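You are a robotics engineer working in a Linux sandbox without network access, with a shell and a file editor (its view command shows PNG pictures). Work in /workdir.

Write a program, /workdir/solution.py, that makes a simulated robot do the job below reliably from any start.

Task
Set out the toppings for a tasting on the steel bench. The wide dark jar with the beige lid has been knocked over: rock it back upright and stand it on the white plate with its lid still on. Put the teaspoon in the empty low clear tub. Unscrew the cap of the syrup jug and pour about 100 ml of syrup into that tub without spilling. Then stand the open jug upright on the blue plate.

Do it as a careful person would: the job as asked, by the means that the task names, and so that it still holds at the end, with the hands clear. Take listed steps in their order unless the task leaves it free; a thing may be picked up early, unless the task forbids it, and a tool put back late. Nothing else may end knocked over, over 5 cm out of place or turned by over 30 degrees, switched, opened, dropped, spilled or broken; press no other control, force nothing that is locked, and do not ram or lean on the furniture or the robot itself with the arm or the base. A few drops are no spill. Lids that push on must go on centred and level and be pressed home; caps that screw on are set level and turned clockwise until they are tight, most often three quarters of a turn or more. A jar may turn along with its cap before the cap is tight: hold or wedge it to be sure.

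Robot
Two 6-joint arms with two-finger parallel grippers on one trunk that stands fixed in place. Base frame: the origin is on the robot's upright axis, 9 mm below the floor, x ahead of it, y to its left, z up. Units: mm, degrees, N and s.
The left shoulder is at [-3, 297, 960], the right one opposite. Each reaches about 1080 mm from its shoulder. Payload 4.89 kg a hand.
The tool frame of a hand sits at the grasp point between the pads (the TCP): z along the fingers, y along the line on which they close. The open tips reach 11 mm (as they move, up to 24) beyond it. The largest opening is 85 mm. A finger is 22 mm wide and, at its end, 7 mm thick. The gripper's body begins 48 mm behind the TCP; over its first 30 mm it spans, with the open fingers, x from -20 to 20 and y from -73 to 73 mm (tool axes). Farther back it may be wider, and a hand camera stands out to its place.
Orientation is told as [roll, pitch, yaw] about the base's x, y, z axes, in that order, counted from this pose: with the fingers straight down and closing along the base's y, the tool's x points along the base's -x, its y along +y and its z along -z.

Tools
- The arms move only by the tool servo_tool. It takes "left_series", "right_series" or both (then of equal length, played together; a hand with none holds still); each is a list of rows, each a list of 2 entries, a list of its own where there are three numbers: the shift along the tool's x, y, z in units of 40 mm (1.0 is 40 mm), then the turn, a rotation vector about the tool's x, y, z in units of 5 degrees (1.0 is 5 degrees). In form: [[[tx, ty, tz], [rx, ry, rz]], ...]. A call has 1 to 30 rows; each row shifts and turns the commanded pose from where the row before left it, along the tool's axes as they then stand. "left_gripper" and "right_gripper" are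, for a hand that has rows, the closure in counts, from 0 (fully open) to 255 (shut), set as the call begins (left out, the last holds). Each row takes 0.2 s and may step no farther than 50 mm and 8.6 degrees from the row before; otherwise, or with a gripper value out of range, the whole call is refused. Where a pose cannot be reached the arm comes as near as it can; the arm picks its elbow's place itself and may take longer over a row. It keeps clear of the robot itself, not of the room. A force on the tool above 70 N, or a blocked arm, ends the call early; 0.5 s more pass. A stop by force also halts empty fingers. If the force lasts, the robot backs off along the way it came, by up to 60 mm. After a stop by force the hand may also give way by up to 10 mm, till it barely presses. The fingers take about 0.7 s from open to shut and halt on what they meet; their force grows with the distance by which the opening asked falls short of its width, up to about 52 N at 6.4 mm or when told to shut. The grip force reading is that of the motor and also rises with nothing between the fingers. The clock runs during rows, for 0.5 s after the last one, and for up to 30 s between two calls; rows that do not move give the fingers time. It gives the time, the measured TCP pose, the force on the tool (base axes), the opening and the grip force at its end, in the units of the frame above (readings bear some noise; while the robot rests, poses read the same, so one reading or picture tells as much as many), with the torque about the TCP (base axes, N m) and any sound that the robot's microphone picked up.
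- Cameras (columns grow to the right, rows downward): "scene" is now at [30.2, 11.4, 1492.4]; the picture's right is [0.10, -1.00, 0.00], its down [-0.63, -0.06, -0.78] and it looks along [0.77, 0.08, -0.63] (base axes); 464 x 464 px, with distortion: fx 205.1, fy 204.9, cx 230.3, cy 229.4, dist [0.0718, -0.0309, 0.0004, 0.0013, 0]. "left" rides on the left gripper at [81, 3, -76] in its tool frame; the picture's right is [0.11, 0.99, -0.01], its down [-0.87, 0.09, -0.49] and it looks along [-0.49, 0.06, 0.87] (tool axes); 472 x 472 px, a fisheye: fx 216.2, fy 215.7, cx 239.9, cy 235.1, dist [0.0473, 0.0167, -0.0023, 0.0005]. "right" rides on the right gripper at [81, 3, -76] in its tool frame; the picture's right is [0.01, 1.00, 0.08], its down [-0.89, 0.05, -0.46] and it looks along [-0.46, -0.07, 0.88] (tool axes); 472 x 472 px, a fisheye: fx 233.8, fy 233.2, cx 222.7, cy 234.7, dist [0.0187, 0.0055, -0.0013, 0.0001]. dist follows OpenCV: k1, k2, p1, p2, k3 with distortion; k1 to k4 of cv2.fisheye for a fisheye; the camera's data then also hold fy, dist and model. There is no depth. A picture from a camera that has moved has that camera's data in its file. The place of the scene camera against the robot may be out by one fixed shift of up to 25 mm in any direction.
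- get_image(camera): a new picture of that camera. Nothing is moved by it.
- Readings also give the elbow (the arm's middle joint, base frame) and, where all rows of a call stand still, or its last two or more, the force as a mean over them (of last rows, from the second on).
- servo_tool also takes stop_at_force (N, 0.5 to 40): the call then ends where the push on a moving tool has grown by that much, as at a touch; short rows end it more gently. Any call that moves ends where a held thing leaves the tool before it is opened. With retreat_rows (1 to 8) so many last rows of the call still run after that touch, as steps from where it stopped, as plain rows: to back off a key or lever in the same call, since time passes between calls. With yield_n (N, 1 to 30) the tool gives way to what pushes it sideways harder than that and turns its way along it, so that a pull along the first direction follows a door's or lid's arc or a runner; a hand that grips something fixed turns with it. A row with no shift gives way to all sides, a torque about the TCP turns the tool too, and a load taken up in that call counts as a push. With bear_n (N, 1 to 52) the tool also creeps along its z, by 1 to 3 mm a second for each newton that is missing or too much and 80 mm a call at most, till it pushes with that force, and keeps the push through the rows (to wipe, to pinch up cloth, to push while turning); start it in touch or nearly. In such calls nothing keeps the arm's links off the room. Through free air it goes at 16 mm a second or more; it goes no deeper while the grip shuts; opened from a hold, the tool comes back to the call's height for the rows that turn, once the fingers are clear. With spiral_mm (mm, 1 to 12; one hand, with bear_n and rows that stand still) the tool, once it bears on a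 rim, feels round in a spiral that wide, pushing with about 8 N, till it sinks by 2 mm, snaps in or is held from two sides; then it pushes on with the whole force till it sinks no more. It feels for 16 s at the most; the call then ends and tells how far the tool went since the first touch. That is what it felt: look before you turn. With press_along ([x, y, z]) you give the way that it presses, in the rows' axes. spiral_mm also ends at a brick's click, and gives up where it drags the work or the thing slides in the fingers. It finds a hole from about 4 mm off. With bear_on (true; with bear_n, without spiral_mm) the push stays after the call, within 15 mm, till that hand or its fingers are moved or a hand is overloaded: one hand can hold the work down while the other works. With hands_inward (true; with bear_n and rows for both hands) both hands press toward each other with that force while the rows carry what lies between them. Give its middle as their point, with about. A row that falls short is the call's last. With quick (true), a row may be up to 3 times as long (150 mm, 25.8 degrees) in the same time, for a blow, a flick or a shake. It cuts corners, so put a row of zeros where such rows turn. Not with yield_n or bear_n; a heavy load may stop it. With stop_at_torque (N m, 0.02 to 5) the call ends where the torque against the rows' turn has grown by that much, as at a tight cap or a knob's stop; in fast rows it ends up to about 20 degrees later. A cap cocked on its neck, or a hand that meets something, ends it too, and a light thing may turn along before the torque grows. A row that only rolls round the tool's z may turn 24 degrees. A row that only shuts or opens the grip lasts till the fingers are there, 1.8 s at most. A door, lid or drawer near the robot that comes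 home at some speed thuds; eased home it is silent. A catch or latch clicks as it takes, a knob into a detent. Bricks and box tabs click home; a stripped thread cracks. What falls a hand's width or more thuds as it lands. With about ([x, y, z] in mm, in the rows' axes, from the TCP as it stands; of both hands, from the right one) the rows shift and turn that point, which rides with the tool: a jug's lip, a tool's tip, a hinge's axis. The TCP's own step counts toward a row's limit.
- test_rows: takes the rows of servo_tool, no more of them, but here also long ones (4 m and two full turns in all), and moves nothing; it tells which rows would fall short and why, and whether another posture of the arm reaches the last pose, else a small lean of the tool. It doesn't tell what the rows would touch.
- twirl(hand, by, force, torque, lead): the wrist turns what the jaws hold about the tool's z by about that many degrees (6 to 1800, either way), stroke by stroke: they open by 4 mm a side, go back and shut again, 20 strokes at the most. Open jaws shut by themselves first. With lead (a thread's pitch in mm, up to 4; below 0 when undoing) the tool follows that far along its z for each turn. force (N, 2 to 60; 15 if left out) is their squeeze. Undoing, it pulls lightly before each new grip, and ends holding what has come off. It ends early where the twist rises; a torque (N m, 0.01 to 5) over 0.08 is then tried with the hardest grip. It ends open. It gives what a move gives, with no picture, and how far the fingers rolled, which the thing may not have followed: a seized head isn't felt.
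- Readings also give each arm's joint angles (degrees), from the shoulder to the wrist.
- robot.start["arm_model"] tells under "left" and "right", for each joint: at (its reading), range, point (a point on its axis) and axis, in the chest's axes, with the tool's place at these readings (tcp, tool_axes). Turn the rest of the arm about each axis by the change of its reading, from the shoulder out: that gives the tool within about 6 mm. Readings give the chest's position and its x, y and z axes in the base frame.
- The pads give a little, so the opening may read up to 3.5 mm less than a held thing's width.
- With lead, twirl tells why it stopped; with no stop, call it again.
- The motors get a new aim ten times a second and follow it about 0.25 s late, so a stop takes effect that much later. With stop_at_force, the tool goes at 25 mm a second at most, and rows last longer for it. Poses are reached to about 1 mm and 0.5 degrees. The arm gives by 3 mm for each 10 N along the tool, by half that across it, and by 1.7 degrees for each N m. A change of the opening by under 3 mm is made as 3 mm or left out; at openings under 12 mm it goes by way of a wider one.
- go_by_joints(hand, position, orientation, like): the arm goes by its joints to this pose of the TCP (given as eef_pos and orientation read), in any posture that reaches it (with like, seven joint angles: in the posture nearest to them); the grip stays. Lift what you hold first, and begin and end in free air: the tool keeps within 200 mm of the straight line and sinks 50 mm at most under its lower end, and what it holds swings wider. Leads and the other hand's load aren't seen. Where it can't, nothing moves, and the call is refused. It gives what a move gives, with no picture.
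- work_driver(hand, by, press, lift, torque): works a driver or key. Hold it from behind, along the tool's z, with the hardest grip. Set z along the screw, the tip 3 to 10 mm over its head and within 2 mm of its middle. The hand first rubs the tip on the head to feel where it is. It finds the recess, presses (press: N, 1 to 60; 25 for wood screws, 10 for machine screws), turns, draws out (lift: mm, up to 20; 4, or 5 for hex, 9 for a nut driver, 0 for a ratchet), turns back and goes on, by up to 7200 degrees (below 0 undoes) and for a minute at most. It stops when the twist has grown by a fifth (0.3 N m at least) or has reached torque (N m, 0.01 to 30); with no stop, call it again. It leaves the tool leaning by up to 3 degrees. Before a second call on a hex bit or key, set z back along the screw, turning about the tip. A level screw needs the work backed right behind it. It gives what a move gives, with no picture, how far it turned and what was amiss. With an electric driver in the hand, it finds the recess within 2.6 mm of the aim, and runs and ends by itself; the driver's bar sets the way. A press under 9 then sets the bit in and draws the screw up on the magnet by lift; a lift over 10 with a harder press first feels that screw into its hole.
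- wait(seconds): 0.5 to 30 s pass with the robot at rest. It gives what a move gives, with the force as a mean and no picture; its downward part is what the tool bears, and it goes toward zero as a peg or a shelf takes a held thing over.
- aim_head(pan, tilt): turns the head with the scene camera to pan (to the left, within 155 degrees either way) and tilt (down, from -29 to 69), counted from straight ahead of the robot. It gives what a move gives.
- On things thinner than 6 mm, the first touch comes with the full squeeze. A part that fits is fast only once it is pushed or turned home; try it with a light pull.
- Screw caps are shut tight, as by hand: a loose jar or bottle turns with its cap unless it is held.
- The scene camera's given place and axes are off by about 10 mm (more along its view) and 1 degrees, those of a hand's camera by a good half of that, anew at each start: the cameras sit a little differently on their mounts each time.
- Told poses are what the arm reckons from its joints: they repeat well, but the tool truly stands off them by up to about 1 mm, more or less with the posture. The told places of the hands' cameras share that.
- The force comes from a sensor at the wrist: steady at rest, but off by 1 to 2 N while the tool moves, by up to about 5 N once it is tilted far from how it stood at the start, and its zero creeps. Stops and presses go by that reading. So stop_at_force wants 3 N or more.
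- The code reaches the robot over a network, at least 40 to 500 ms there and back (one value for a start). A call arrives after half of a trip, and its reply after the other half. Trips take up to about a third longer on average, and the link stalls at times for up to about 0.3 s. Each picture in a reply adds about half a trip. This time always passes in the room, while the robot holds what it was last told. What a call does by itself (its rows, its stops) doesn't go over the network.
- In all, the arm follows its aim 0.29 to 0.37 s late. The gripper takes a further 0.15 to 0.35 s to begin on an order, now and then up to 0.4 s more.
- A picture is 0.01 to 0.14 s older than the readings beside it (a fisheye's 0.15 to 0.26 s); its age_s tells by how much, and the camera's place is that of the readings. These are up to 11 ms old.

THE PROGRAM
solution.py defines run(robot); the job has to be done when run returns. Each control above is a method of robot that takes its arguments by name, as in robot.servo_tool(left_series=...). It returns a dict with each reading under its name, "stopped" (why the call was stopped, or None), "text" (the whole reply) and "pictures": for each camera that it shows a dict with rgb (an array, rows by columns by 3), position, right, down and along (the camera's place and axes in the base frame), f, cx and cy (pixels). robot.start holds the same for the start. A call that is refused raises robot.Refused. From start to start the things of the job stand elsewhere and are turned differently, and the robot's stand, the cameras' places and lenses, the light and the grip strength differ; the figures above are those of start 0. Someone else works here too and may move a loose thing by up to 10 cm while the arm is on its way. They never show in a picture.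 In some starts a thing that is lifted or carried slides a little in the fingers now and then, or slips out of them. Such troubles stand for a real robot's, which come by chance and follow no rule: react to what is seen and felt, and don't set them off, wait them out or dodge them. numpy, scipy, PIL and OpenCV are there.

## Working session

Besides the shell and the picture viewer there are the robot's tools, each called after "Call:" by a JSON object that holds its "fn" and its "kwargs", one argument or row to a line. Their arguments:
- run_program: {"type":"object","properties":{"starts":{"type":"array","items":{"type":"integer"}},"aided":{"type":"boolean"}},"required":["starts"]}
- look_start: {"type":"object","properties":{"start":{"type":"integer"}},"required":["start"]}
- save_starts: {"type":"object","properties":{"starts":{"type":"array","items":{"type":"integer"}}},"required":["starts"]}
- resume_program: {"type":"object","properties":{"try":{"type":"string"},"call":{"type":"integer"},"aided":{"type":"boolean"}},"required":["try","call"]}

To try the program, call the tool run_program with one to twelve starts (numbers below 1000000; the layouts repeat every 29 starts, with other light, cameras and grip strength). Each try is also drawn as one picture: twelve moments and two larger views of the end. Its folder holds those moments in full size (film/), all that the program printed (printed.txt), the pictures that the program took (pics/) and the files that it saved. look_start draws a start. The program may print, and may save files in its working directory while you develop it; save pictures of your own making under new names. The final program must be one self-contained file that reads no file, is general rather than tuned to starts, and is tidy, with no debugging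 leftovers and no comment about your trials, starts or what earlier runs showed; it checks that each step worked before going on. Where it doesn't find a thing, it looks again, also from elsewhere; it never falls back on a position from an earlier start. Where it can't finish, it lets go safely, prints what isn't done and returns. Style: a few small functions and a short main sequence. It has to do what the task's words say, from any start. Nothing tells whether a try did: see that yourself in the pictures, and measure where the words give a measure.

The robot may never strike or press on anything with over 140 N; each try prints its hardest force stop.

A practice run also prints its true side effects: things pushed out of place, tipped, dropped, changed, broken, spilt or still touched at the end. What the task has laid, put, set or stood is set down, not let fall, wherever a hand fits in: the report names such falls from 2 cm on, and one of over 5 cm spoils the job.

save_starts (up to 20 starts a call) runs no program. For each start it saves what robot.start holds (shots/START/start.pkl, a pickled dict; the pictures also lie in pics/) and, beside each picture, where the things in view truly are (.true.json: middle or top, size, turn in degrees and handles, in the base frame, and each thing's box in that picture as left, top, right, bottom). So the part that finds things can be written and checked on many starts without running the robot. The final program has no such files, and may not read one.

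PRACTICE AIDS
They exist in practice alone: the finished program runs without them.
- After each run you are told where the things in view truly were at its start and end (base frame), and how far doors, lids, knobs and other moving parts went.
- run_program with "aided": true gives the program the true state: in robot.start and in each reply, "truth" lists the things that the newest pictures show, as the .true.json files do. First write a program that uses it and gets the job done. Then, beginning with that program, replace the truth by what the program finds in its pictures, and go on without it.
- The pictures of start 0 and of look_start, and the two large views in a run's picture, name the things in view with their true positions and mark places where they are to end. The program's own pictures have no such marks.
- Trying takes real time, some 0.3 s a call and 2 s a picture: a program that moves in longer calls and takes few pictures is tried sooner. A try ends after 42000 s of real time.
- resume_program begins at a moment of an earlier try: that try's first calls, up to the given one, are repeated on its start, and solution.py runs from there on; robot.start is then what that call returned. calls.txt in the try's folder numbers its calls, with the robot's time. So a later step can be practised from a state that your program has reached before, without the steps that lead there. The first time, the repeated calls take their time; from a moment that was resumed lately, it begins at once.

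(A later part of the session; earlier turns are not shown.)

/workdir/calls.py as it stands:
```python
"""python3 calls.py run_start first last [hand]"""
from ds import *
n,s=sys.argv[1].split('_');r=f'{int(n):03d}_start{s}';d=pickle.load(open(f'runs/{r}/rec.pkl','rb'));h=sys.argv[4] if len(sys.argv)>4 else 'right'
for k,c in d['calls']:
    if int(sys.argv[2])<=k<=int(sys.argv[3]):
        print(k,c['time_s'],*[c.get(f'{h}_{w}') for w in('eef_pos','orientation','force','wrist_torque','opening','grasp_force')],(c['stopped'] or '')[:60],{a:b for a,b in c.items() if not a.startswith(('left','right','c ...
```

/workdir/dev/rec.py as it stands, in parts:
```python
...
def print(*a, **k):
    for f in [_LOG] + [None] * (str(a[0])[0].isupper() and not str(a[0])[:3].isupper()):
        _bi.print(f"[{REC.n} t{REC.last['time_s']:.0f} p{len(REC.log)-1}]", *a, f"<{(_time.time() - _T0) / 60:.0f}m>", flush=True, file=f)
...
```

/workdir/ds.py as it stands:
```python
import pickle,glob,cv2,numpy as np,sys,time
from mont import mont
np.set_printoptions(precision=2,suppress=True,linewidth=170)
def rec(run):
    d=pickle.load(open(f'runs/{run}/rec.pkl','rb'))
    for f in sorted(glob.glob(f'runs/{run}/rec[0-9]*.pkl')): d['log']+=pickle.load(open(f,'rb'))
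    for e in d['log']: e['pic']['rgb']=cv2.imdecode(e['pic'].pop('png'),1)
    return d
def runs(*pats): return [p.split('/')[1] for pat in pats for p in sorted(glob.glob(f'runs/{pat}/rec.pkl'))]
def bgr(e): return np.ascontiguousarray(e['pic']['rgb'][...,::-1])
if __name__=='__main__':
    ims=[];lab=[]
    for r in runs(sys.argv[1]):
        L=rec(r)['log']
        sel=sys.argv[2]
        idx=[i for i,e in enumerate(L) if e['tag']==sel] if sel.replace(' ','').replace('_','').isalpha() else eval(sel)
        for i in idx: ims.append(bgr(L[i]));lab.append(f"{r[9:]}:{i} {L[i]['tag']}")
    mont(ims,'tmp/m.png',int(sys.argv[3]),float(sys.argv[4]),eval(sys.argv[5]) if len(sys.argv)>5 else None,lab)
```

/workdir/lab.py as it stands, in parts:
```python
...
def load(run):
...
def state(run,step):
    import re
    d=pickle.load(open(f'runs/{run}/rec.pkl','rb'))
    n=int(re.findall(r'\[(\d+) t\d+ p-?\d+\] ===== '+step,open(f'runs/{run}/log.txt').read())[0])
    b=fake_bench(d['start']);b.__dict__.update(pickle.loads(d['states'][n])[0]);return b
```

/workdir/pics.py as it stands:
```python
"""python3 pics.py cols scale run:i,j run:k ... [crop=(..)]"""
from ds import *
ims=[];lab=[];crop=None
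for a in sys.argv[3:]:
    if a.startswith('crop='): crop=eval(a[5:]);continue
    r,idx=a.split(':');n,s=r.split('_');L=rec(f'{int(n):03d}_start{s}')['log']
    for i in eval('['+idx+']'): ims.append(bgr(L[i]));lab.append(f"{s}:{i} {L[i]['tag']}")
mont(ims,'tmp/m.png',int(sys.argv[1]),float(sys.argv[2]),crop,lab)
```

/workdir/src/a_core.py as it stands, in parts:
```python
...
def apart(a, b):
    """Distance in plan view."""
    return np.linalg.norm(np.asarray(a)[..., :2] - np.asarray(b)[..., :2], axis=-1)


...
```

Call:
{"fn": "run_program", "kwargs": {
  "starts": [1,3,5,6,12,13,17,24,25,20,18,19],
  "aided": true
}}

```text
start 1: the program ran to its end; ended at 263 s after 123 calls; force stops 0; side effects: none; picture: runs/040_start1/film.png
truly, at the start (base frame, mm): hazelnut spread jar middle [879.0, 170.0, 901.0], turned 78.0 degrees; side plate middle [815.0, 454.0, 865.0], turned -91.0 degrees; maple syrup jug middle [833.0, -11.0, 958.0], turned 165.0 degrees; portion tub middle [741.0, -433.0, 886.0], turned -108.0 degrees; side plate middle [1009.0, -75.0, 865.0], turned 2.0 degrees; teaspoon middle [945.0, -224.0, 862.0], turned 17.0 degrees; jug cap middle [836.0, -12.0, 1053.0], turned 165.0 degrees
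truly, at the end (base frame, mm): hazelnut spread jar middle [815.0, 453.0, 939.0], turned 138.0 degrees; side plate middle [815.0, 454.0, 865.0], turned -91.0 degrees; maple syrup jug middle [833.0, -11.0, 958.0], turned 165.0 degrees; portion tub middle [740.0, -434.0, 886.0], turned -108.0 degrees; side plate middle [1009.0, -75.0, 865.0], turned 2.0 degrees; teaspoon middle [718.0, -442.0, 902.0], turned 17.0 degrees
truly, parts that move: sample drawer slides from 0 (shut) to 360 (open) mm: 0 at the start, 0 to 0 on the way, 0 at the end; shop scale tare button slides from 0 (shut) to 2 (open) mm: -0 at the start, -0 to -0 on the way, -0 at the end; ticket drawer slides from 0 (shut) to 360 (open) mm: 0 at the start, 0 to 0 on the way, 0 at the end; sealer time dial turns from 0 (shut) to 180 (open) degrees: 0 at the start, 0 to 0 on the way, 0 at the end; sealer arm turns from 0 (shut) to 20 (open) degrees: -0 at the start, -0 to -0 on the way, -0 at the end
[122 t259 p26] The tasting is set out, with about 0 ml of syrup. <6m>
[122 t259 p26] Not done: the rest of the portion, as no more came out of the jug. <6m>

start 3: the program ran to its end; ended at 393 s after 172 calls; force stops 0; side effects: none; picture: runs/040_start3/film.png
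truly, at the start (base frame, mm): hazelnut spread jar middle [795.0, 159.0, 888.0], turned 73.0 degrees; side plate middle [677.0, 445.0, 851.0], turned -3.0 degrees; maple syrup jug middle [698.0, 73.0, 944.0], turned -161.0 degrees; portion tub middle [663.0, -164.0, 872.0], turned -44.0 degrees; side plate middle [911.0, -124.0, 851.0], turned -18.0 degrees; teaspoon middle [774.0, -620.0, 849.0], turned -82.0 degrees; jug cap middle [702.0, 74.0, 1039.0], turned -161.0 degrees
truly, at the end (base frame, mm): hazelnut spread jar middle [677.0, 446.0, 925.0], turned -88.0 degrees; side plate middle [676.0, 445.0, 851.0], turned -3.0 degrees; maple syrup jug middle [762.0, 20.0, 944.0], turned -162.0 degrees; portion tub middle [666.0, -164.0, 872.0], turned -44.0 degrees; side plate middle [911.0, -124.0, 851.0], turned -18.0 degrees; teaspoon middle [646.0, -161.0, 887.0], turned -3.0 degrees; jar lid middle [677.0, 446.0, 995.0], turned -88.0 degrees
truly, parts that move: sample drawer slides from 0 (shut) to 360 (open) mm: 0 at the start, 0 to 0 on the way, 0 at the end; sealer arm turns from 0 (shut) to 20 (open) degrees: -0 at the start, -0 to -0 on the way, -0 at the end; sealer time dial turns from 0 (shut) to 180 (open) degrees: 0 at the start, 0 to 0 on the way, 0 at the end; ticket drawer slides from 0 (shut) to 360 (open) mm: 0 at the start, 0 to 0 on the way, 0 at the end; shop scale tare button slides from 0 (shut) to 2 (open) mm: -0 at the start, -0 to -0 on the way, -0 at the end
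[67 t156 p14] Looking again, as the jug was in the way. <4m>
[136 t309 p27] Looking again, as the fingers missed. <9m>
[171 t388 p35] The tasting is set out, with about 0 ml of syrup. <12m>
[171 t388 p35] Not done: the rest of the portion, as no more came out of the jug. <12m>

start 5: the program ran to its end; ended at 254 s after 120 calls; force stops 0; side effects: none; picture: runs/040_start5/film.png
truly, at the start (base frame, mm): hazelnut spread jar middle [806.0, 14.0, 895.0], turned -85.0 degrees; side plate middle [898.0, 188.0, 859.0], turned 96.0 degrees; maple syrup jug middle [850.0, -75.0, 951.0], turned 51.0 degrees; portion tub middle [758.0, -331.0, 879.0], turned -173.0 degrees; side plate middle [943.0, -308.0, 859.0], turned -102.0 degrees; teaspoon middle [726.0, -518.0, 856.0], turned -4.0 degrees; jar lid middle [736.0, 7.0, 895.0], turned -85.0 degrees; jug cap middle [848.0, -78.0, 1047.0], turned 96.0 degrees
truly, at the end (base frame, mm): hazelnut spread jar middle [902.0, 185.0, 932.0], turned 30.0 degrees; side plate middle [898.0, 188.0, 859.0], turned 96.0 degrees; maple syrup jug middle [850.0, -76.0, 951.0], turned 52.0 degrees; portion tub middle [758.0, -331.0, 879.0], turned -173.0 degrees; side plate middle [943.0, -308.0, 859.0], turned -102.0 degrees
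truly, parts that move: sample drawer slides from 0 (shut) to 360 (open) mm: 0 at the start, 0 to 0 on the way, 0 at the end; shop scale tare button slides from 0 (shut) to 2 (open) mm: -0 at the start, -0 to -0 on the way, -0 at the end; sealer time dial turns from 0 (shut) to 180 (open) degrees: 0 at the start, 0 to 0 on the way, 0 at the end; sealer arm turns from 0 (shut) to 20 (open) degrees: -0 at the start, -0 to -0 on the way, -0 at the end; ticket drawer slides from 0 (shut) to 360 (open) mm: 0 at the start, 0 to 0 on the way, 0 at the end
[119 t249 p26] The tasting is set out, with about 0 ml of syrup. <6m>
[119 t249 p26] Not done: the rest of the portion, as no more came out of the jug. <6m>

start 6: the program ran to its end; ended at 590 s after 304 calls; force stops 0; side effects: none; picture: runs/040_start6/film.png
truly, at the start (base frame, mm): hazelnut spread jar middle [895.0, 57.0, 894.0], turned -92.0 degrees; side plate middle [763.0, 282.0, 858.0], turned -164.0 degrees; maple syrup jug middle [762.0, 59.0, 950.0], turned -117.0 degrees; portion tub middle [723.0, -410.0, 878.0], turned 132.0 degrees; side plate middle [1033.0, -197.0, 858.0], turned -59.0 degrees; teaspoon middle [868.0, -574.0, 855.0], turned -151.0 degrees
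truly, at the end (base frame, mm): hazelnut spread jar middle [767.0, 282.0, 932.0], turned -16.0 degrees; side plate middle [763.0, 282.0, 858.0], turned -164.0 degrees; maple syrup jug middle [760.0, -118.0, 950.0], turned -117.0 degrees; portion tub middle [723.0, -410.0, 878.0], turned 132.0 degrees; side plate middle [1033.0, -197.0, 858.0], turned -59.0 degrees; teaspoon middle [921.0, -589.0, 855.0], turned -149.0 degrees
truly, parts that move: sample drawer slides from 0 (shut) to 360 (open) mm: 0 at the start, 0 to 0 on the way, 0 at the end; sealer arm turns from 0 (shut) to 20 (open) degrees: -0 at the start, -0 to -0 on the way, -0 at the end; sealer time dial turns from 0 (shut) to 180 (open) degrees: 0 at the start, 0 to 0 on the way, 0 at the end; shop scale tare button slides from 0 (shut) to 2 (open) mm: -0 at the start, -0 to -0 on the way, -0 at the end; ticket drawer slides from 0 (shut) to 360 (open) mm: 0 at the start, 0 to 0 on the way, 0 at the end
[67 t150 p14] Looking again, as the jug was in the way. <4m>
[102 t218 p20] Looking again, as the left arm stopped in row 6 (left hand): the force on the tool changed by as much as was asked; the commanded pose now lies on the row's line, as far along as the tool got. <6m>
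[118 t256 p23] Looking again, as the jar has moved. <8m>
[130 t279 p26] Looking again, as the jar has moved. <8m>
[179 t368 p36] Looking again, as the fingers missed. <11m>
[198 t401 p42] Looking again, as no arm has a way to move the spoon. <13m>
[207 t415 p45] Looking again, as no arm has a way to move the spoon. <13m>
[219 t436 p49] Looking again, as no arm has a way to move the spoon. <14m>
[228 t453 p52] Looking again, as no arm has a way to move the spoon. <15m>
[237 t467 p55] Looking again, as no arm has a way to move the spoon. <15m>
[249 t488 p59] Looking again, as no arm has a way to move the spoon. <16m>
[264 t515 p64] Looking again, as no arm has a way to move the spoon. <17m>
[273 t530 p67] Looking again, as no arm has a way to move the spoon. <17m>
[285 t551 p71] Looking again, as no arm has a way to move the spoon. <18m>
[294 t568 p74] Looking again, as no arm has a way to move the spoon. <19m>
[303 t583 p77] Looking again, as no arm has a way to move the spoon. <19m>
[303 t583 p77] Stopping, as it failed too often. Not done: putting the spoon in the tub. <19m>

start 12: the program ran to its end; ended at 270 s after 143 calls; force stops 0; side effects: none; picture: runs/040_start12/film.png
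truly, at the start (base frame, mm): hazelnut spread jar middle [865.0, 169.0, 892.0], turned 84.0 degrees; side plate middle [821.0, 312.0, 857.0], turned 17.0 degrees; maple syrup jug middle [698.0, -120.0, 949.0], turned -135.0 degrees; portion tub middle [747.0, -425.0, 877.0], turned 167.0 degrees; side plate middle [1014.0, -201.0, 857.0], turned 113.0 degrees; teaspoon middle [909.0, -380.0, 854.0], turned -5.0 degrees; jug cap middle [701.0, -117.0, 1045.0], turned -120.0 degrees
truly, at the end (base frame, mm): hazelnut spread jar middle [821.0, 311.0, 931.0], turned 30.0 degrees; side plate middle [821.0, 312.0, 857.0], turned 17.0 degrees; maple syrup jug middle [698.0, -120.0, 949.0], turned -135.0 degrees; portion tub middle [748.0, -425.0, 877.0], turned 167.0 degrees; side plate middle [1014.0, -201.0, 857.0], turned 113.0 degrees; teaspoon middle [728.0, -428.0, 892.0], turned 10.0 degrees
truly, parts that move: sample drawer slides from 0 (shut) to 360 (open) mm: 0 at the start, 0 to 0 on the way, 0 at the end; sealer time dial turns from 0 (shut) to 180 (open) degrees: 0 at the start, 0 to 0 on the way, 0 at the end; sealer arm turns from 0 (shut) to 20 (open) degrees: -0 at the start, -0 to -0 on the way, -0 at the end; shop scale tare button slides from 0 (shut) to 2 (open) mm: -0 at the start, -0 to -0 on the way, -0 at the end; ticket drawer slides from 0 (shut) to 360 (open) mm: 0 at the start, 0 to 0 on the way, 0 at the end
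[111 t212 p23] Looking again, as the right arm stopped in row 7 (right hand): the held thing left the tool; the commanded pose is now the measured one. <5m>
[142 t266 p30] The tasting is set out, with about 0 ml of syrup. <6m>
[142 t266 p30] Not done: the rest of the portion, as no more came out of the jug. <6m>

start 13: the program ran to its end; ended at 233 s after 120 calls; force stops 0; side effects: none; picture: runs/040_start13/film.png
truly, at the start (base frame, mm): hazelnut spread jar middle [846.0, -165.0, 900.0], turned 43.0 degrees; side plate middle [949.0, 112.0, 865.0], turned 26.0 degrees; maple syrup jug middle [678.0, -343.0, 957.0], turned 106.0 degrees; portion tub middle [493.0, -482.0, 885.0], turned 159.0 degrees; side plate middle [843.0, -485.0, 865.0], turned 154.0 degrees; teaspoon middle [797.0, -686.0, 862.0], turned -42.0 degrees; jug cap middle [679.0, -347.0, 1053.0], turned 106.0 degrees
truly, at the end (base frame, mm): hazelnut spread jar middle [949.0, 113.0, 938.0], turned -89.0 degrees; side plate middle [949.0, 111.0, 865.0], turned 26.0 degrees; maple syrup jug middle [678.0, -343.0, 957.0], turned 106.0 degrees; portion tub middle [493.0, -482.0, 885.0], turned 159.0 degrees; side plate middle [843.0, -485.0, 865.0], turned 154.0 degrees; teaspoon middle [478.0, -467.0, 900.0], turned -43.0 degrees; jug cap middle [679.0, -347.0, 1053.0], turned 106.0 degrees
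truly, parts that move: sealer arm turns from 0 (shut) to 20 (open) degrees: -0 at the start, -0 to -0 on the way, -0 at the end; sealer time dial turns from 0 (shut) to 180 (open) degrees: 0 at the start, 0 to 0 on the way, 0 at the end; sample drawer slides from 0 (shut) to 360 (open) mm: 0 at the start, 0 to 0 on the way, 0 at the end; shop scale tare button slides from 0 (shut) to 2 (open) mm: -0 at the start, -0 to -0 on the way, -0 at the end; ticket drawer slides from 0 (shut) to 360 (open) mm: 0 at the start, 0 to 0 on the way, 0 at the end
[119 t230 p26] The tasting is set out, with about 0 ml of syrup. <6m>
[119 t230 p26] Not done: the rest of the portion, as no more came out of the jug. <6m>

start 17: the program ran to its end; ended at 379 s after 194 calls; force stops 0; side effects: none; picture: runs/040_start17/film.png
truly, at the start (base frame, mm): hazelnut spread jar middle [817.0, 145.0, 904.0], turned -93.0 degrees; side plate middle [762.0, 558.0, 868.0], turned 29.0 degrees; maple syrup jug middle [744.0, 61.0, 961.0], turned 61.0 degrees; portion tub middle [702.0, -171.0, 888.0], turned -162.0 degrees; side plate middle [1050.0, -154.0, 868.0], turned 161.0 degrees; teaspoon middle [884.0, -577.0, 865.0], turned 172.0 degrees
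truly, at the end (base frame, mm): hazelnut spread jar middle [760.0, 559.0, 942.0], turned 78.0 degrees; side plate middle [761.0, 558.0, 868.0], turned 29.0 degrees; maple syrup jug middle [735.0, -13.0, 961.0], turned 63.0 degrees; portion tub middle [702.0, -171.0, 888.0], turned -162.0 degrees; side plate middle [1050.0, -154.0, 868.0], turned 161.0 degrees; teaspoon middle [721.0, -174.0, 904.0], turned 171.0 degrees
truly, parts that move: sample drawer slides from 0 (shut) to 360 (open) mm: 0 at the start, 0 to 0 on the way, 0 at the end; shop scale tare button slides from 0 (shut) to 2 (open) mm: -0 at the start, -0 to -0 on the way, -0 at the end; ticket drawer slides from 0 (shut) to 360 (open) mm: 0 at the start, 0 to 0 on the way, 0 at the end; print key slides from 0 (shut) to 2 (open) mm: -0 at the start, -0 to -0 on the way, -0 at the end; sweets key slides from 0 (shut) to 2 (open) mm: -0 at the start, -0 to -0 on the way, -0 at the end; label printer lid turns from 0 (shut) to 100 (open) degrees: -0 at the start, -0 to -0 on the way, -0 at the end; pastry key slides from 0 (shut) to 2 (open) mm: -0 at the start, -0 to -0 on the way, -0 at the end; sealer arm turns from 0 (shut) to 20 (open) degrees: -0 at the start, -0 to -0 on the way, -0 at the end
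[68 t156 p15] Looking again, as the right arm stopped in row 13 (right hand): the held thing left the tool; the commanded pose is now the measured one. <4m>
[92 t200 p19] Looking again, as the jug was in the way. <5m>
[162 t324 p33] Looking again, as the right arm stopped in row 7 (right hand): the held thing left the tool; the commanded pose is now the measured one. <9m>
[193 t374 p40] The tasting is set out, with about 0 ml of syrup. <11m>
[193 t374 p40] Not done: the rest of the portion, as no more came out of the jug. <11m>

start 24: the program ran to its end; ended at 67 s after 44 calls; force stops 0; side effects: none; picture: runs/040_start24/film.png
truly, at the start (base frame, mm): hazelnut spread jar middle [692.0, -569.0, 901.0], turned -103.0 degrees; side plate middle [803.0, -436.0, 866.0], turned 121.0 degrees; maple syrup jug middle [562.0, -550.0, 958.0], turned -101.0 degrees; portion tub middle [381.0, -664.0, 886.0], turned 147.0 degrees; side plate middle [541.0, -838.0, 866.0], turned 155.0 degrees; teaspoon middle [182.0, -868.0, 863.0], turned -13.0 degrees; jug cap middle [563.0, -546.0, 1054.0], turned -45.0 degrees; jar lid middle [623.0, -554.0, 901.0], turned -103.0 degrees
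truly, at the end (base frame, mm): hazelnut spread jar middle [692.0, -569.0, 901.0], turned -103.0 degrees; side plate middle [803.0, -436.0, 866.0], turned 121.0 degrees; maple syrup jug middle [562.0, -550.0, 958.0], turned -101.0 degrees; portion tub middle [381.0, -664.0, 886.0], turned 147.0 degrees; side plate middle [541.0, -838.0, 866.0], turned 155.0 degrees; teaspoon middle [182.0, -868.0, 863.0], turned -13.0 degrees; jug cap middle [563.0, -546.0, 1054.0], turned -45.0 degrees; jar lid middle [623.0, -554.0, 901.0], turned -103.0 degrees
truly, parts that move: sample drawer slides from 0 (shut) to 360 (open) mm: 0 at the start, 0 to 0 on the way, 0 at the end; shop scale tare button slides from 0 (shut) to 2 (open) mm: -0 at the start, -0 to -0 on the way, -0 at the end; sealer time dial turns from 0 (shut) to 180 (open) degrees: 0 at the start, 0 to 0 on the way, 0 at the end; sealer arm turns from 0 (shut) to 20 (open) degrees: -0 at the start, -0 to -0 on the way, -0 at the end
[32 t56 p9] Looking again, as the right arm right hand out of reach, approached as far as the arm can. <1m>
[33 t57 p9] Looking again, as the right arm right hand out of reach, approached as far as the arm can. <1m>
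[34 t58 p9] Looking again, as the right arm right hand out of reach, approached as far as the arm can. <2m>
[35 t59 p9] Looking again, as the right arm right hand out of reach, approached as far as the arm can. <2m>
[36 t60 p9] Looking again, as the right arm right hand out of reach, approached as far as the arm can. <2m>
[37 t61 p9] Looking again, as the right arm right hand out of reach, approached as far as the arm can. <2m>
[38 t62 p9] Looking again, as the right arm right hand out of reach, approached as far as the arm can. <2m>
[39 t63 p9] Looking again, as the right arm right hand out of reach, approached as far as the arm can. <2m>
[40 t64 p9] Looking again, as the right arm right hand out of reach, approached as far as the arm can. <2m>
[41 t64 p9] Looking again, as the right arm right hand out of reach, approached as far as the arm can. <2m>
[42 t65 p9] Looking again, as the right arm right hand out of reach, approached as far as the arm can. <2m>
[43 t66 p9] Looking again, as the right arm right hand out of reach, approached as far as the arm can. <2m>
[43 t66 p9] Stopping, as it failed too often. Not done: finding the things; standing the jar on the white plate; putting the spoon in the tub. <2m>

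start 25: the program ran to its end; ended at 293 s after 157 calls; force stops 0; side effects: none; picture: runs/040_start25/film.png
truly, at the start (base frame, mm): hazelnut spread jar middle [960.0, 180.0, 935.0], turned -13.0 degrees; side plate middle [877.0, 386.0, 867.0], turned 14.0 degrees; maple syrup jug middle [869.0, 191.0, 960.0], turned 11.0 degrees; portion tub middle [726.0, -222.0, 888.0], turned -139.0 degrees; side plate middle [948.0, -70.0, 867.0], turned 107.0 degrees; teaspoon middle [865.0, -405.0, 864.0], turned -158.0 degrees
truly, at the end (base frame, mm): hazelnut spread jar middle [876.0, 389.0, 941.0], turned -13.0 degrees; side plate middle [877.0, 386.0, 867.0], turned 14.0 degrees; maple syrup jug middle [762.0, 174.0, 960.0], turned 11.0 degrees; portion tub middle [725.0, -221.0, 888.0], turned -139.0 degrees; side plate middle [948.0, -70.0, 867.0], turned 107.0 degrees; teaspoon middle [746.0, -223.0, 903.0], turned 162.0 degrees
truly, parts that move: shop scale tare button slides from 0 (shut) to 2 (open) mm: -0 at the start, -0 to -0 on the way, -0 at the end; sample drawer slides from 0 (shut) to 360 (open) mm: 0 at the start, 0 to 0 on the way, 0 at the end; sealer time dial turns from 0 (shut) to 180 (open) degrees: 0 at the start, 0 to 0 on the way, 0 at the end; sealer arm turns from 0 (shut) to 20 (open) degrees: -0 at the start, -0 to -0 on the way, -0 at the end; ticket drawer slides from 0 (shut) to 360 (open) mm: 0 at the start, 0 to 0 on the way, 0 at the end
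[73 t146 p16] Looking again, as the jug was in the way. <4m>
[122 t231 p26] Looking again, as the right arm stopped in row 11 (right hand): the held thing left the tool; the commanded pose is now the measured one. <7m>
[156 t289 p34] The tasting is set out, with about 0 ml of syrup. <9m>
[156 t289 p34] Not done: the rest of the portion, as no more came out of the jug. <9m>

start 20: the program ran to its end; ended at 254 s after 122 calls; force stops 0; side effects: none; picture: runs/040_start20/film.png
truly, at the start (base frame, mm): hazelnut spread jar middle [818.0, 198.0, 889.0], turned 81.0 degrees; side plate middle [767.0, 353.0, 853.0], turned -100.0 degrees; maple syrup jug middle [759.0, 19.0, 946.0], turned -55.0 degrees; portion tub middle [786.0, -309.0, 874.0], turned 136.0 degrees; side plate middle [1017.0, -41.0, 853.0], turned -133.0 degrees; teaspoon middle [724.0, -458.0, 850.0], turned -30.0 degrees; jug cap middle [756.0, 22.0, 1042.0], turned -35.0 degrees; jar lid middle [748.0, 209.0, 889.0], turned 81.0 degrees
truly, at the end (base frame, mm): hazelnut spread jar middle [769.0, 357.0, 927.0], turned 87.0 degrees; side plate middle [766.0, 352.0, 853.0], turned -100.0 degrees; maple syrup jug middle [759.0, 19.0, 946.0], turned -55.0 degrees; portion tub middle [786.0, -309.0, 874.0], turned 136.0 degrees; side plate middle [1017.0, -41.0, 853.0], turned -133.0 degrees; teaspoon middle [767.0, -320.0, 889.0], turned 31.0 degrees
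truly, parts that move: sample drawer slides from 0 (shut) to 360 (open) mm: 0 at the start, 0 to 0 on the way, 0 at the end; sealer arm turns from 0 (shut) to 20 (open) degrees: -0 at the start, -0 to -0 on the way, -0 at the end; sealer time dial turns from 0 (shut) to 180 (open) degrees: 0 at the start, 0 to 0 on the way, 0 at the end; shop scale tare button slides from 0 (shut) to 2 (open) mm: -0 at the start, -0 to -0 on the way, -0 at the end; ticket drawer slides from 0 (shut) to 360 (open) mm: 0 at the start, 0 to 0 on the way, 0 at the end
[121 t249 p26] The tasting is set out, with about 0 ml of syrup. <6m>
[121 t249 p26] Not done: the rest of the portion, as no more came out of the jug. <6m>

start 18: the program ran to its end; ended at 326 s after 149 calls; force stops 0; side effects: none; picture: runs/040_start18/film.png
truly, at the start (base frame, mm): hazelnut spread jar middle [789.0, 148.0, 892.0], turned 81.0 degrees; side plate middle [778.0, 472.0, 857.0], turned 72.0 degrees; maple syrup jug middle [743.0, 52.0, 949.0], turned -116.0 degrees; portion tub middle [738.0, -548.0, 877.0], turned -175.0 degrees; side plate middle [1012.0, -179.0, 857.0], turned 33.0 degrees; teaspoon middle [874.0, -526.0, 854.0], turned 110.0 degrees
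truly, at the end (base frame, mm): hazelnut spread jar middle [775.0, 469.0, 930.0], turned 89.0 degrees; side plate middle [778.0, 472.0, 857.0], turned 72.0 degrees; maple syrup jug middle [765.0, 6.0, 949.0], turned -118.0 degrees; portion tub middle [739.0, -548.0, 877.0], turned -175.0 degrees; side plate middle [1012.0, -179.0, 857.0], turned 33.0 degrees; teaspoon middle [746.0, -567.0, 892.0], turned 107.0 degrees
truly, parts that move: sample drawer slides from 0 (shut) to 360 (open) mm: 0 at the start, 0 to 0 on the way, 0 at the end; shop scale tare button slides from 0 (shut) to 2 (open) mm: -0 at the start, -0 to -0 on the way, -0 at the end; ticket drawer slides from 0 (shut) to 360 (open) mm: 0 at the start, 0 to 0 on the way, 0 at the end; sealer time dial turns from 0 (shut) to 180 (open) degrees: 0 at the start, 0 to 0 on the way, 0 at the end; sealer arm turns from 0 (shut) to 20 (open) degrees: -0 at the start, -0 to -0 on the way, -0 at the end; print key slides from 0 (shut) to 2 (open) mm: -0 at the start, -0 to -0 on the way, -0 at the end; sweets key slides from 0 (shut) to 2 (open) mm: -0 at the start, -0 to -0 on the way, -0 at the end
[66 t157 p14] Looking again, as the jug was in the way. <4m>
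[148 t322 p31] The tasting is set out, with about 0 ml of syrup. <10m>
[148 t322 p31] Not done: the rest of the portion, as no more came out of the jug. <10m>

start 19: the program ran to its end; ended at 364 s after 168 calls; force stops 0; side effects: none; picture: runs/040_start19/film.png
truly, at the start (base frame, mm): hazelnut spread jar middle [774.0, -385.0, 896.0], turned 38.0 degrees; side plate middle [937.0, -172.0, 860.0], turned 32.0 degrees; maple syrup jug middle [611.0, -420.0, 952.0], turned -91.0 degrees; portion tub middle [272.0, -854.0, 880.0], turned -70.0 degrees; side plate middle [714.0, -776.0, 860.0], turned 135.0 degrees; teaspoon middle [416.0, -892.0, 857.0], turned 42.0 degrees; jug cap middle [611.0, -416.0, 1049.0], turned -22.0 degrees
truly, at the end (base frame, mm): hazelnut spread jar middle [938.0, -176.0, 934.0], turned -43.0 degrees; side plate middle [937.0, -172.0, 860.0], turned 32.0 degrees; maple syrup jug middle [619.0, -513.0, 952.0], turned -91.0 degrees; portion tub middle [274.0, -852.0, 880.0], turned -70.0 degrees; side plate middle [714.0, -776.0, 860.0], turned 135.0 degrees; teaspoon middle [255.0, -862.0, 896.0], turned 40.0 degrees; jug cap middle [619.0, -509.0, 1049.0], turned -22.0 degrees
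truly, parts that move: sample drawer slides from 0 (shut) to 360 (open) mm: 0 at the start, 0 to 0 on the way, 0 at the end; ticket drawer slides from 0 (shut) to 360 (open) mm: 0 at the start, 0 to 0 on the way, 0 at the end; shop scale tare button slides from 0 (shut) to 2 (open) mm: -0 at the start, -0 to -0 on the way, -0 at the end; sealer time dial turns from 0 (shut) to 180 (open) degrees: 0 at the start, 0 to 0 on the way, 0 at the end; sealer arm turns from 0 (shut) to 20 (open) degrees: -0 at the start, -0 to -0 on the way, -0 at the end; print key slides from 0 (shut) to 2 (open) mm: -0 at the start, -0 to -0 on the way, -0 at the end
[62 t124 p14] Looking again, as the jug was in the way. <3m>
[133 t295 p27] Looking again, as the fingers missed. <9m>
[167 t360 p35] The tasting is set out, with about 0 ml of syrup. <11m>
[167 t360 p35] Not done: the rest of the portion, as no more came out of the jug. <11m>
```

```bash
cd /workdir && cat tmp/plan.txt | cut -c1-250; for s in 3 19; do sed -n '/put_spoon/,$p' runs/040_start$s/log.txt | cut -c1-140; done; sed -n '/approach lying/,$p' runs/040_start6/log.txt | cut -c1-140 | head -48; grep NOTE runs/040_start24/log.txt | head -3
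```

```text
2 29 1s rock(l p50 d193) jar>whi(l p70 h34 d219) FAIL there is no room to pour beside the tub
3 0 1s rock(l p50 d193) jar>whi(l p70 h34 d207) FAIL there is no room to pour beside the tub
3 21 1s rock(l p42 d143) jar>whi(l p90 h34 d184) FAIL no arm has a way to move the spoon
3 of 96
[116 t263 p23] ===== put_spoon <8m>
[119 t270 p24] see tub [ 661.2 -162.6  841.7] 0 err [-1.8  1.4  0.7]  tilt 0 <8m>
[122 t276 p25] DEV leaning 0.1 [ 672.  -167.6  356. ] <8m>
[126 t288 p26] see spoon [ 784.9 -669.8  841.7] 280 err [ 4.4 -3.2  0.7] 2 tilt 0 <9m>
[126 t288 p26] approach spoon right pitch 90 <9m>
[129 t295 p27] DEV hover spoon 0.89 [-5.6  2.6  0. ] <9m>
[136 t309 p27] Looking again, as the fingers missed. <9m>
[139 t317 p28] see tub [ 667.5 -161.1  841.7] 0 err [4.5 2.9 0.7]  tilt 0 <9m>
[142 t323 p29] DEV leaning 0.01 [ 664.2 -159.6  132. ] <10m>
[148 t334 p31] see spoon [ 784.9 -735.1  841.7] 282 err [ 4.4  5.5 -0.3] 4 tilt 0 <10m>
[148 t334 p31] approach spoon right pitch 90 <10m>
[152 t344 p32] DEV hover spoon 0.64 [-6.  -4.9  0. ] <10m>
[156 t352 p32] grip 6.8 67.7 <11m>
[160 t364 p33] DEV target tub 0.35 [-4.1 -3.4  0. ] <11m>
[168 t383 p34] see tub [ 669.8 -162.6  841.7] 0 err [3.8 1.4 0.7]  tilt 0 <12m>
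[171 t388 p35] DEV leaning 0.68 [ 670.5 -164.1  348. ] <12m>
[171 t388 p35] The tasting is set out, with about 0 ml of syrup. <12m>
[171 t388 p35] Not done: the rest of the portion, as no more came out of the jug. <12m>
[113 t250 p23] ===== put_spoon <8m>
[117 t262 p24] see tub [ 273.6 -853.   850.6] 0 err [1.6 1.  0.6]  tilt 0 <8m>
[120 t267 p25] DEV leaning 0.06 [ 270.8 -856.   212. ] <8m>
[123 t273 p26] see spoon [ 456.2 -861.4  850.6] 37 err [ 5.2 -0.9  0.6] -5 tilt 0 <8m>
[123 t273 p26] approach spoon right pitch 90 <8m>
[126 t282 p27] DEV hover spoon 0.84 [-3.8  0.8  0. ] <9m>
[133 t295 p27] Looking again, as the fingers missed. <9m>
[136 t300 p28] see tub [ 273.6 -851.5  850.6] 0 err [1.6 2.5 0.6]  tilt 0 <9m>
[139 t306 p29] DEV leaning 0.06 [ 270.6 -853.   240. ] <9m>
[145 t315 p31] see spoon [ 530.5 -893.7  850.6] 39 err [3.5 1.9 4.6] -3 tilt 18 <10m>
[145 t315 p31] approach spoon right pitch 90 <10m>
[148 t321 p32] DEV hover spoon 0.81 [-1.9 -1.9  0. ] <10m>
[152 t329 p32] grip 7.2 34.8 <10m>
[156 t337 p33] DEV target tub 0.18 [ 43.5 106.5   0. ] <11m>
[164 t354 p34] see tub [ 274.6 -849.5  850.6] 0 err [0.6 2.5 0.6]  tilt 0 <11m>
[167 t360 p35] DEV leaning 1.14 [ 270.6 -851.5   40. ] <11m>
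[167 t360 p35] The tasting is set out, with about 0 ml of syrup. <11m>
[167 t360 p35] Not done: the rest of the portion, as no more came out of the jug. <11m>
[73 t159 p16] approach lying jar left pitch 50 <4m>
[76 t164 p17] DEV hover lying jar 0.8 [-0.9 -0.1  0. ] <4m>
[80 t171 p17] grip 80.8 82.7 <5m>
[89 t196 p18] see white plate [766.5 281.8 847.1] 0 err [ 3.5 -0.2 -0.9]  tilt 0 <6m>
[92 t201 p19] see jar [1015.7   41.5  847.1] 0 err [ 0.7 -0.5 -0.9]  tilt 0 <6m>
[92 t201 p19] approach jar left pitch 35 <6m>
[96 t210 p20] DEV hover jar 0.32 [ 6.6 -0.9  0. ] <6m>
[99 t214 p20] STOP stopped in row 6 (left hand): the force on the tool changed by as much as was asked; the commanded pose now li <6m>
[102 t218 p20] Looking again, as the left arm stopped in row 6 (left hand): the force on the tool changed by as much as was asked; the comma
[105 t223 p21] see white plate [765.1 285.5 847.1] 0 err [ 2.1  3.5 -0.9]  tilt 0 <7m>
[110 t236 p22] see jar [1015.3   43.4  847.1] 0 err [ 0.3  1.4 -0.9]  tilt 0 <7m>
[110 t236 p22] approach jar left pitch 35 <7m>
[115 t252 p23] DEV hover jar 0.15 [25.5 -2.1  0. ] <8m>
[118 t256 p23] Looking again, as the jar has moved. <8m>
[121 t261 p24] see white plate [765.9 283.7 847.1] 0 err [ 2.9  1.7 -0.9]  tilt 0 <8m>
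[124 t268 p25] see jar [1015.    42.7  847.1] 0 err [ 0.   0.7 -0.9]  tilt 0 <8m>
[124 t268 p25] approach jar left pitch 35 <8m>
[127 t275 p26] DEV hover jar 0.17 [25.5 -1.2  0. ] <8m>
[130 t279 p26] Looking again, as the jar has moved. <8m>
[133 t285 p27] see white plate [766.4 281.6 847.1] 0 err [ 3.4 -0.4 -0.9]  tilt 0 <9m>
[136 t290 p28] see jar [1015.5   41.4  847.1] 0 err [ 0.5 -0.6 -0.9]  tilt 0 <9m>
[136 t290 p28] approach jar left pitch 35 <9m>
[140 t299 p29] DEV hover jar 0.32 [ 6.6 -0.9  0. ] <9m>
[144 t306 p29] grip 80.4 81.4 <9m>
[148 t313 p30] DEV target white plate 0.23 [50.3 90.6  0. ] <10m>
[156 t326 p31] see white plate [765.3 282.1 847.1] 0 err [ 2.3  0.1 -0.9]  tilt 0 <10m>
[159 t329 p32] see jar [769.1 281.7 853.1] 0 err [ 2.1 -0.3 -0.9]  tilt 0 <10m>
[159 t329 p32] ===== put_spoon <10m>
[163 t338 p33] see tub [ 722.6 -413.   847.1] 0 err [-0.4 -3.  -0.9]  tilt 0 <10m>
[166 t343 p34] DEV leaning 0.04 [ 727.9 -408.5   52. ] <11m>
[169 t347 p35] see spoon [ 825.9 -599.1  847.1] 209 err [-0.9 -2.3 -0.9] 0 tilt 0 <11m>
[169 t347 p35] approach spoon right pitch 90 <11m>
[172 t355 p36] DEV hover spoon 0.92 [-1.1  2.3  0. ] <11m>
[179 t368 p36] Looking again, as the fingers missed. <11m>
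[183 t378 p37] see tub [ 725.3 -410.5  847.1] 0 err [ 2.3 -0.5 -0.9]  tilt 0 <12m>
[186 t383 p38] DEV leaning 0.02 [ 719.6 -416.   300. ] <12m>
[189 t388 p39] NOT SEEN ('spoon',) ('spoon', array([ 825.9, -599.1,  847.1]), 35) <12m>
[192 t394 p40] NOT SEEN ('spoon',) ('spoon', array([ 825.9, -599.1,  847.1]), -35) <12m>
[198 t401 p42] see spoon [ 878.1 -615.5  847.1] 209 err [-2.6 -2.3  4.1] -2 tilt 18 <13m>
[198 t401 p42] Looking again, as no arm has a way to move the spoon. <13m>
[201 t408 p43] see tub [ 724.6 -411.7  847.1] 0 err [ 1.6 -1.7 -0.9]  tilt 0 <13m>
[204 t411 p44] DEV leaning 0.08 [ 728.3 -407.5   28. ] <13m>
[207 t415 p45] see spoon [ 879.4 -612.5  847.1] 208 err [-1.3  0.7  4.1] -3 tilt 18 <13m>
[207 t415 p45] Looking again, as no arm has a way to move the spoon. <13m>
[210 t423 p46] see tub [ 722.6 -413.8  847.1] 0 err [-0.4 -3.8 -0.9]  tilt 0 <13m>
[213 t427 p47] DEV leaning 0.02 [ 727.6 -408.7   28. ] <14m>
[216 t432 p48] NOT SEEN ('spoon',) ('spoon', array([ 879.4, -612.5,  847.1]), -35) <14m>
[219 t436 p49] see spoon [ 881.1 -613.   847.1] 209 err [0.4 0.2 4.1] -2 tilt 18 <14m>
[32 t56 p9] NOTE right hand out of reach, approached as far as the arm can row 9 (row 9: the arm would meet the robot's body; short by 31.0 mm and 4.0 degrees) <1m>
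[33 t57 p9] NOTE right hand out of reach, approached as far as the arm can row 1 (row 1: the arm would meet the robot's body; short by 18.0 mm and 0.0 degrees) <1m>
[34 t58 p9] NOTE right hand out of reach, approached as far as the arm can row 1 (row 1: the arm would meet the robot's body; short by 24.0 mm and 0.0 degrees) <2m>
```

```bash
cd /workdir && python3 pics.py 3 1 40_6:35,36,42 40_24:7,8,9; python3 calls.py 40_24 28 34 right | cut -c1-200; cat > tmp/x.py <<'E'
from lab import *
b=state('040_start6','put_spoon')
at=np.array([881,-613,b.level]);c=b.clutter[apart(b.clutter,at)<190];print((c[:,:2]).round().tolist())
d=pickle.load(open('runs/040_start24/rec.pkl','rb'))
for n,r in d['calls']:
    if 24<n<36: print(n,r['right_joint angles'],r['right_elbow'],r['right_eef_pos'],r['right_orientation'])
E
python3 tmp/x.py
```

```text
29 51.7 [211.7, -863.5, 1093.7] [0.0, -24.0, -46.0] [-0.2, 0.0, -2.3] [-0.1, -0.14, 0.03] 85.1 0.0  
30 52.6 [211.8, -863.4, 1093.7] [0.0, -24.1, -46.0] [-0.3, 0.1, -2.1] [-0.11, -0.13, 0.03] 85.1 0.1  
32 56.0 [314.8, -579.1, 1136.5] [-13.6, -25.9, -19.4] [-0.2, -0.6, -2.4] [-0.04, -0.16, 0.05] 85.1 0.0  
33 56.9 [314.9, -578.9, 1136.2] [-13.5, -25.9, -19.5] [-0.4, -0.6, -2.2] [-0.02, -0.18, 0.08] 85.1 0.1  
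34 57.8 [314.9, -578.9, 1136.2] [-13.5, -25.9, -19.5] [-0.2, -0.7, -2.5] [-0.03, -0.17, 0.07] 85.1 0.1  
[[827.0, -752.0], [841.0, -768.0], [842.0, -753.0], [856.0, -768.0], [857.0, -753.0], [871.0, -784.0], [871.0, -769.0], [886.0, -785.0], [886.0, -770.0], [948.0, -712.0], [949.0, -697.0], [950.0, -682.0], [951.0, -637.0], [952.0, -622.0], [952.0, -607.0], [967.0, -623.0], [967.0, -608.0], [968.0, -593.0], [992.0, -744.0], [993.0, -729.0], [993.0, -714.0], [994.0, -699.0], [994.0, -684.0], [1011.0, -654.0]]
26 [-57.1, -9.1, 0.0, 112.1, 134.5, 84.2, -9.8] [28.9, -360.1, 1380.0] [478.9, -775.7, 1138.7] [-0.3, -32.0, -45.6]
27 [-57.0, -9.0, 0.0, 112.0, 134.5, 84.3, -9.7] [30.0, -360.1, 1379.9] [479.0, -775.7, 1138.6] [-0.3, -32.0, -45.6]
29 [-98.0, -16.8, 0.0, 118.4, 116.9, 71.3, -49.5] [84.2, -298.9, 1367.1] [211.7, -863.5, 1093.7] [0.0, -24.0, -46.0]
30 [-98.0, -16.9, 0.0, 118.4, 117.0, 71.3, -49.4] [84.2, -298.9, 1367.1] [211.8, -863.4, 1093.7] [0.0, -24.1, -46.0]
32 [-66.6, -52.2, 0.0, 130.3, 105.8, 81.3, -41.8] [-67.1, -109.0, 1220.0] [314.8, -579.1, 1136.5] [-13.6, -25.9, -19.4]
33 [-66.5, -52.2, 0.0, 130.3, 105.8, 81.3, -41.8] [-67.1, -109.0, 1220.0] [314.9, -578.9, 1136.2] [-13.5, -25.9, -19.5]
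34 [-66.5, -52.2, 0.0, 130.3, 105.8, 81.3, -41.8] [-67.1, -109.0, 1220.0] [314.9, -578.9, 1136.2] [-13.5, -25.9, -19.5]
35 [-66.5, -52.2, 0.0, 130.3, 105.8, 81.3, -41.8] [-67.1, -109.0, 1220.0] [314.9, -578.9, 1136.2] [-13.5, -25.9, -19.5]
```

View /workdir/tmp/m.png

```text
The path /workdir/tmp/m.png does not exist. Please provide a valid path.
```

```bash
cd /workdir && python3 pics.py 3 1 40_6:35,36,42 40_19:26,31,32
```

```text
(no output)
```

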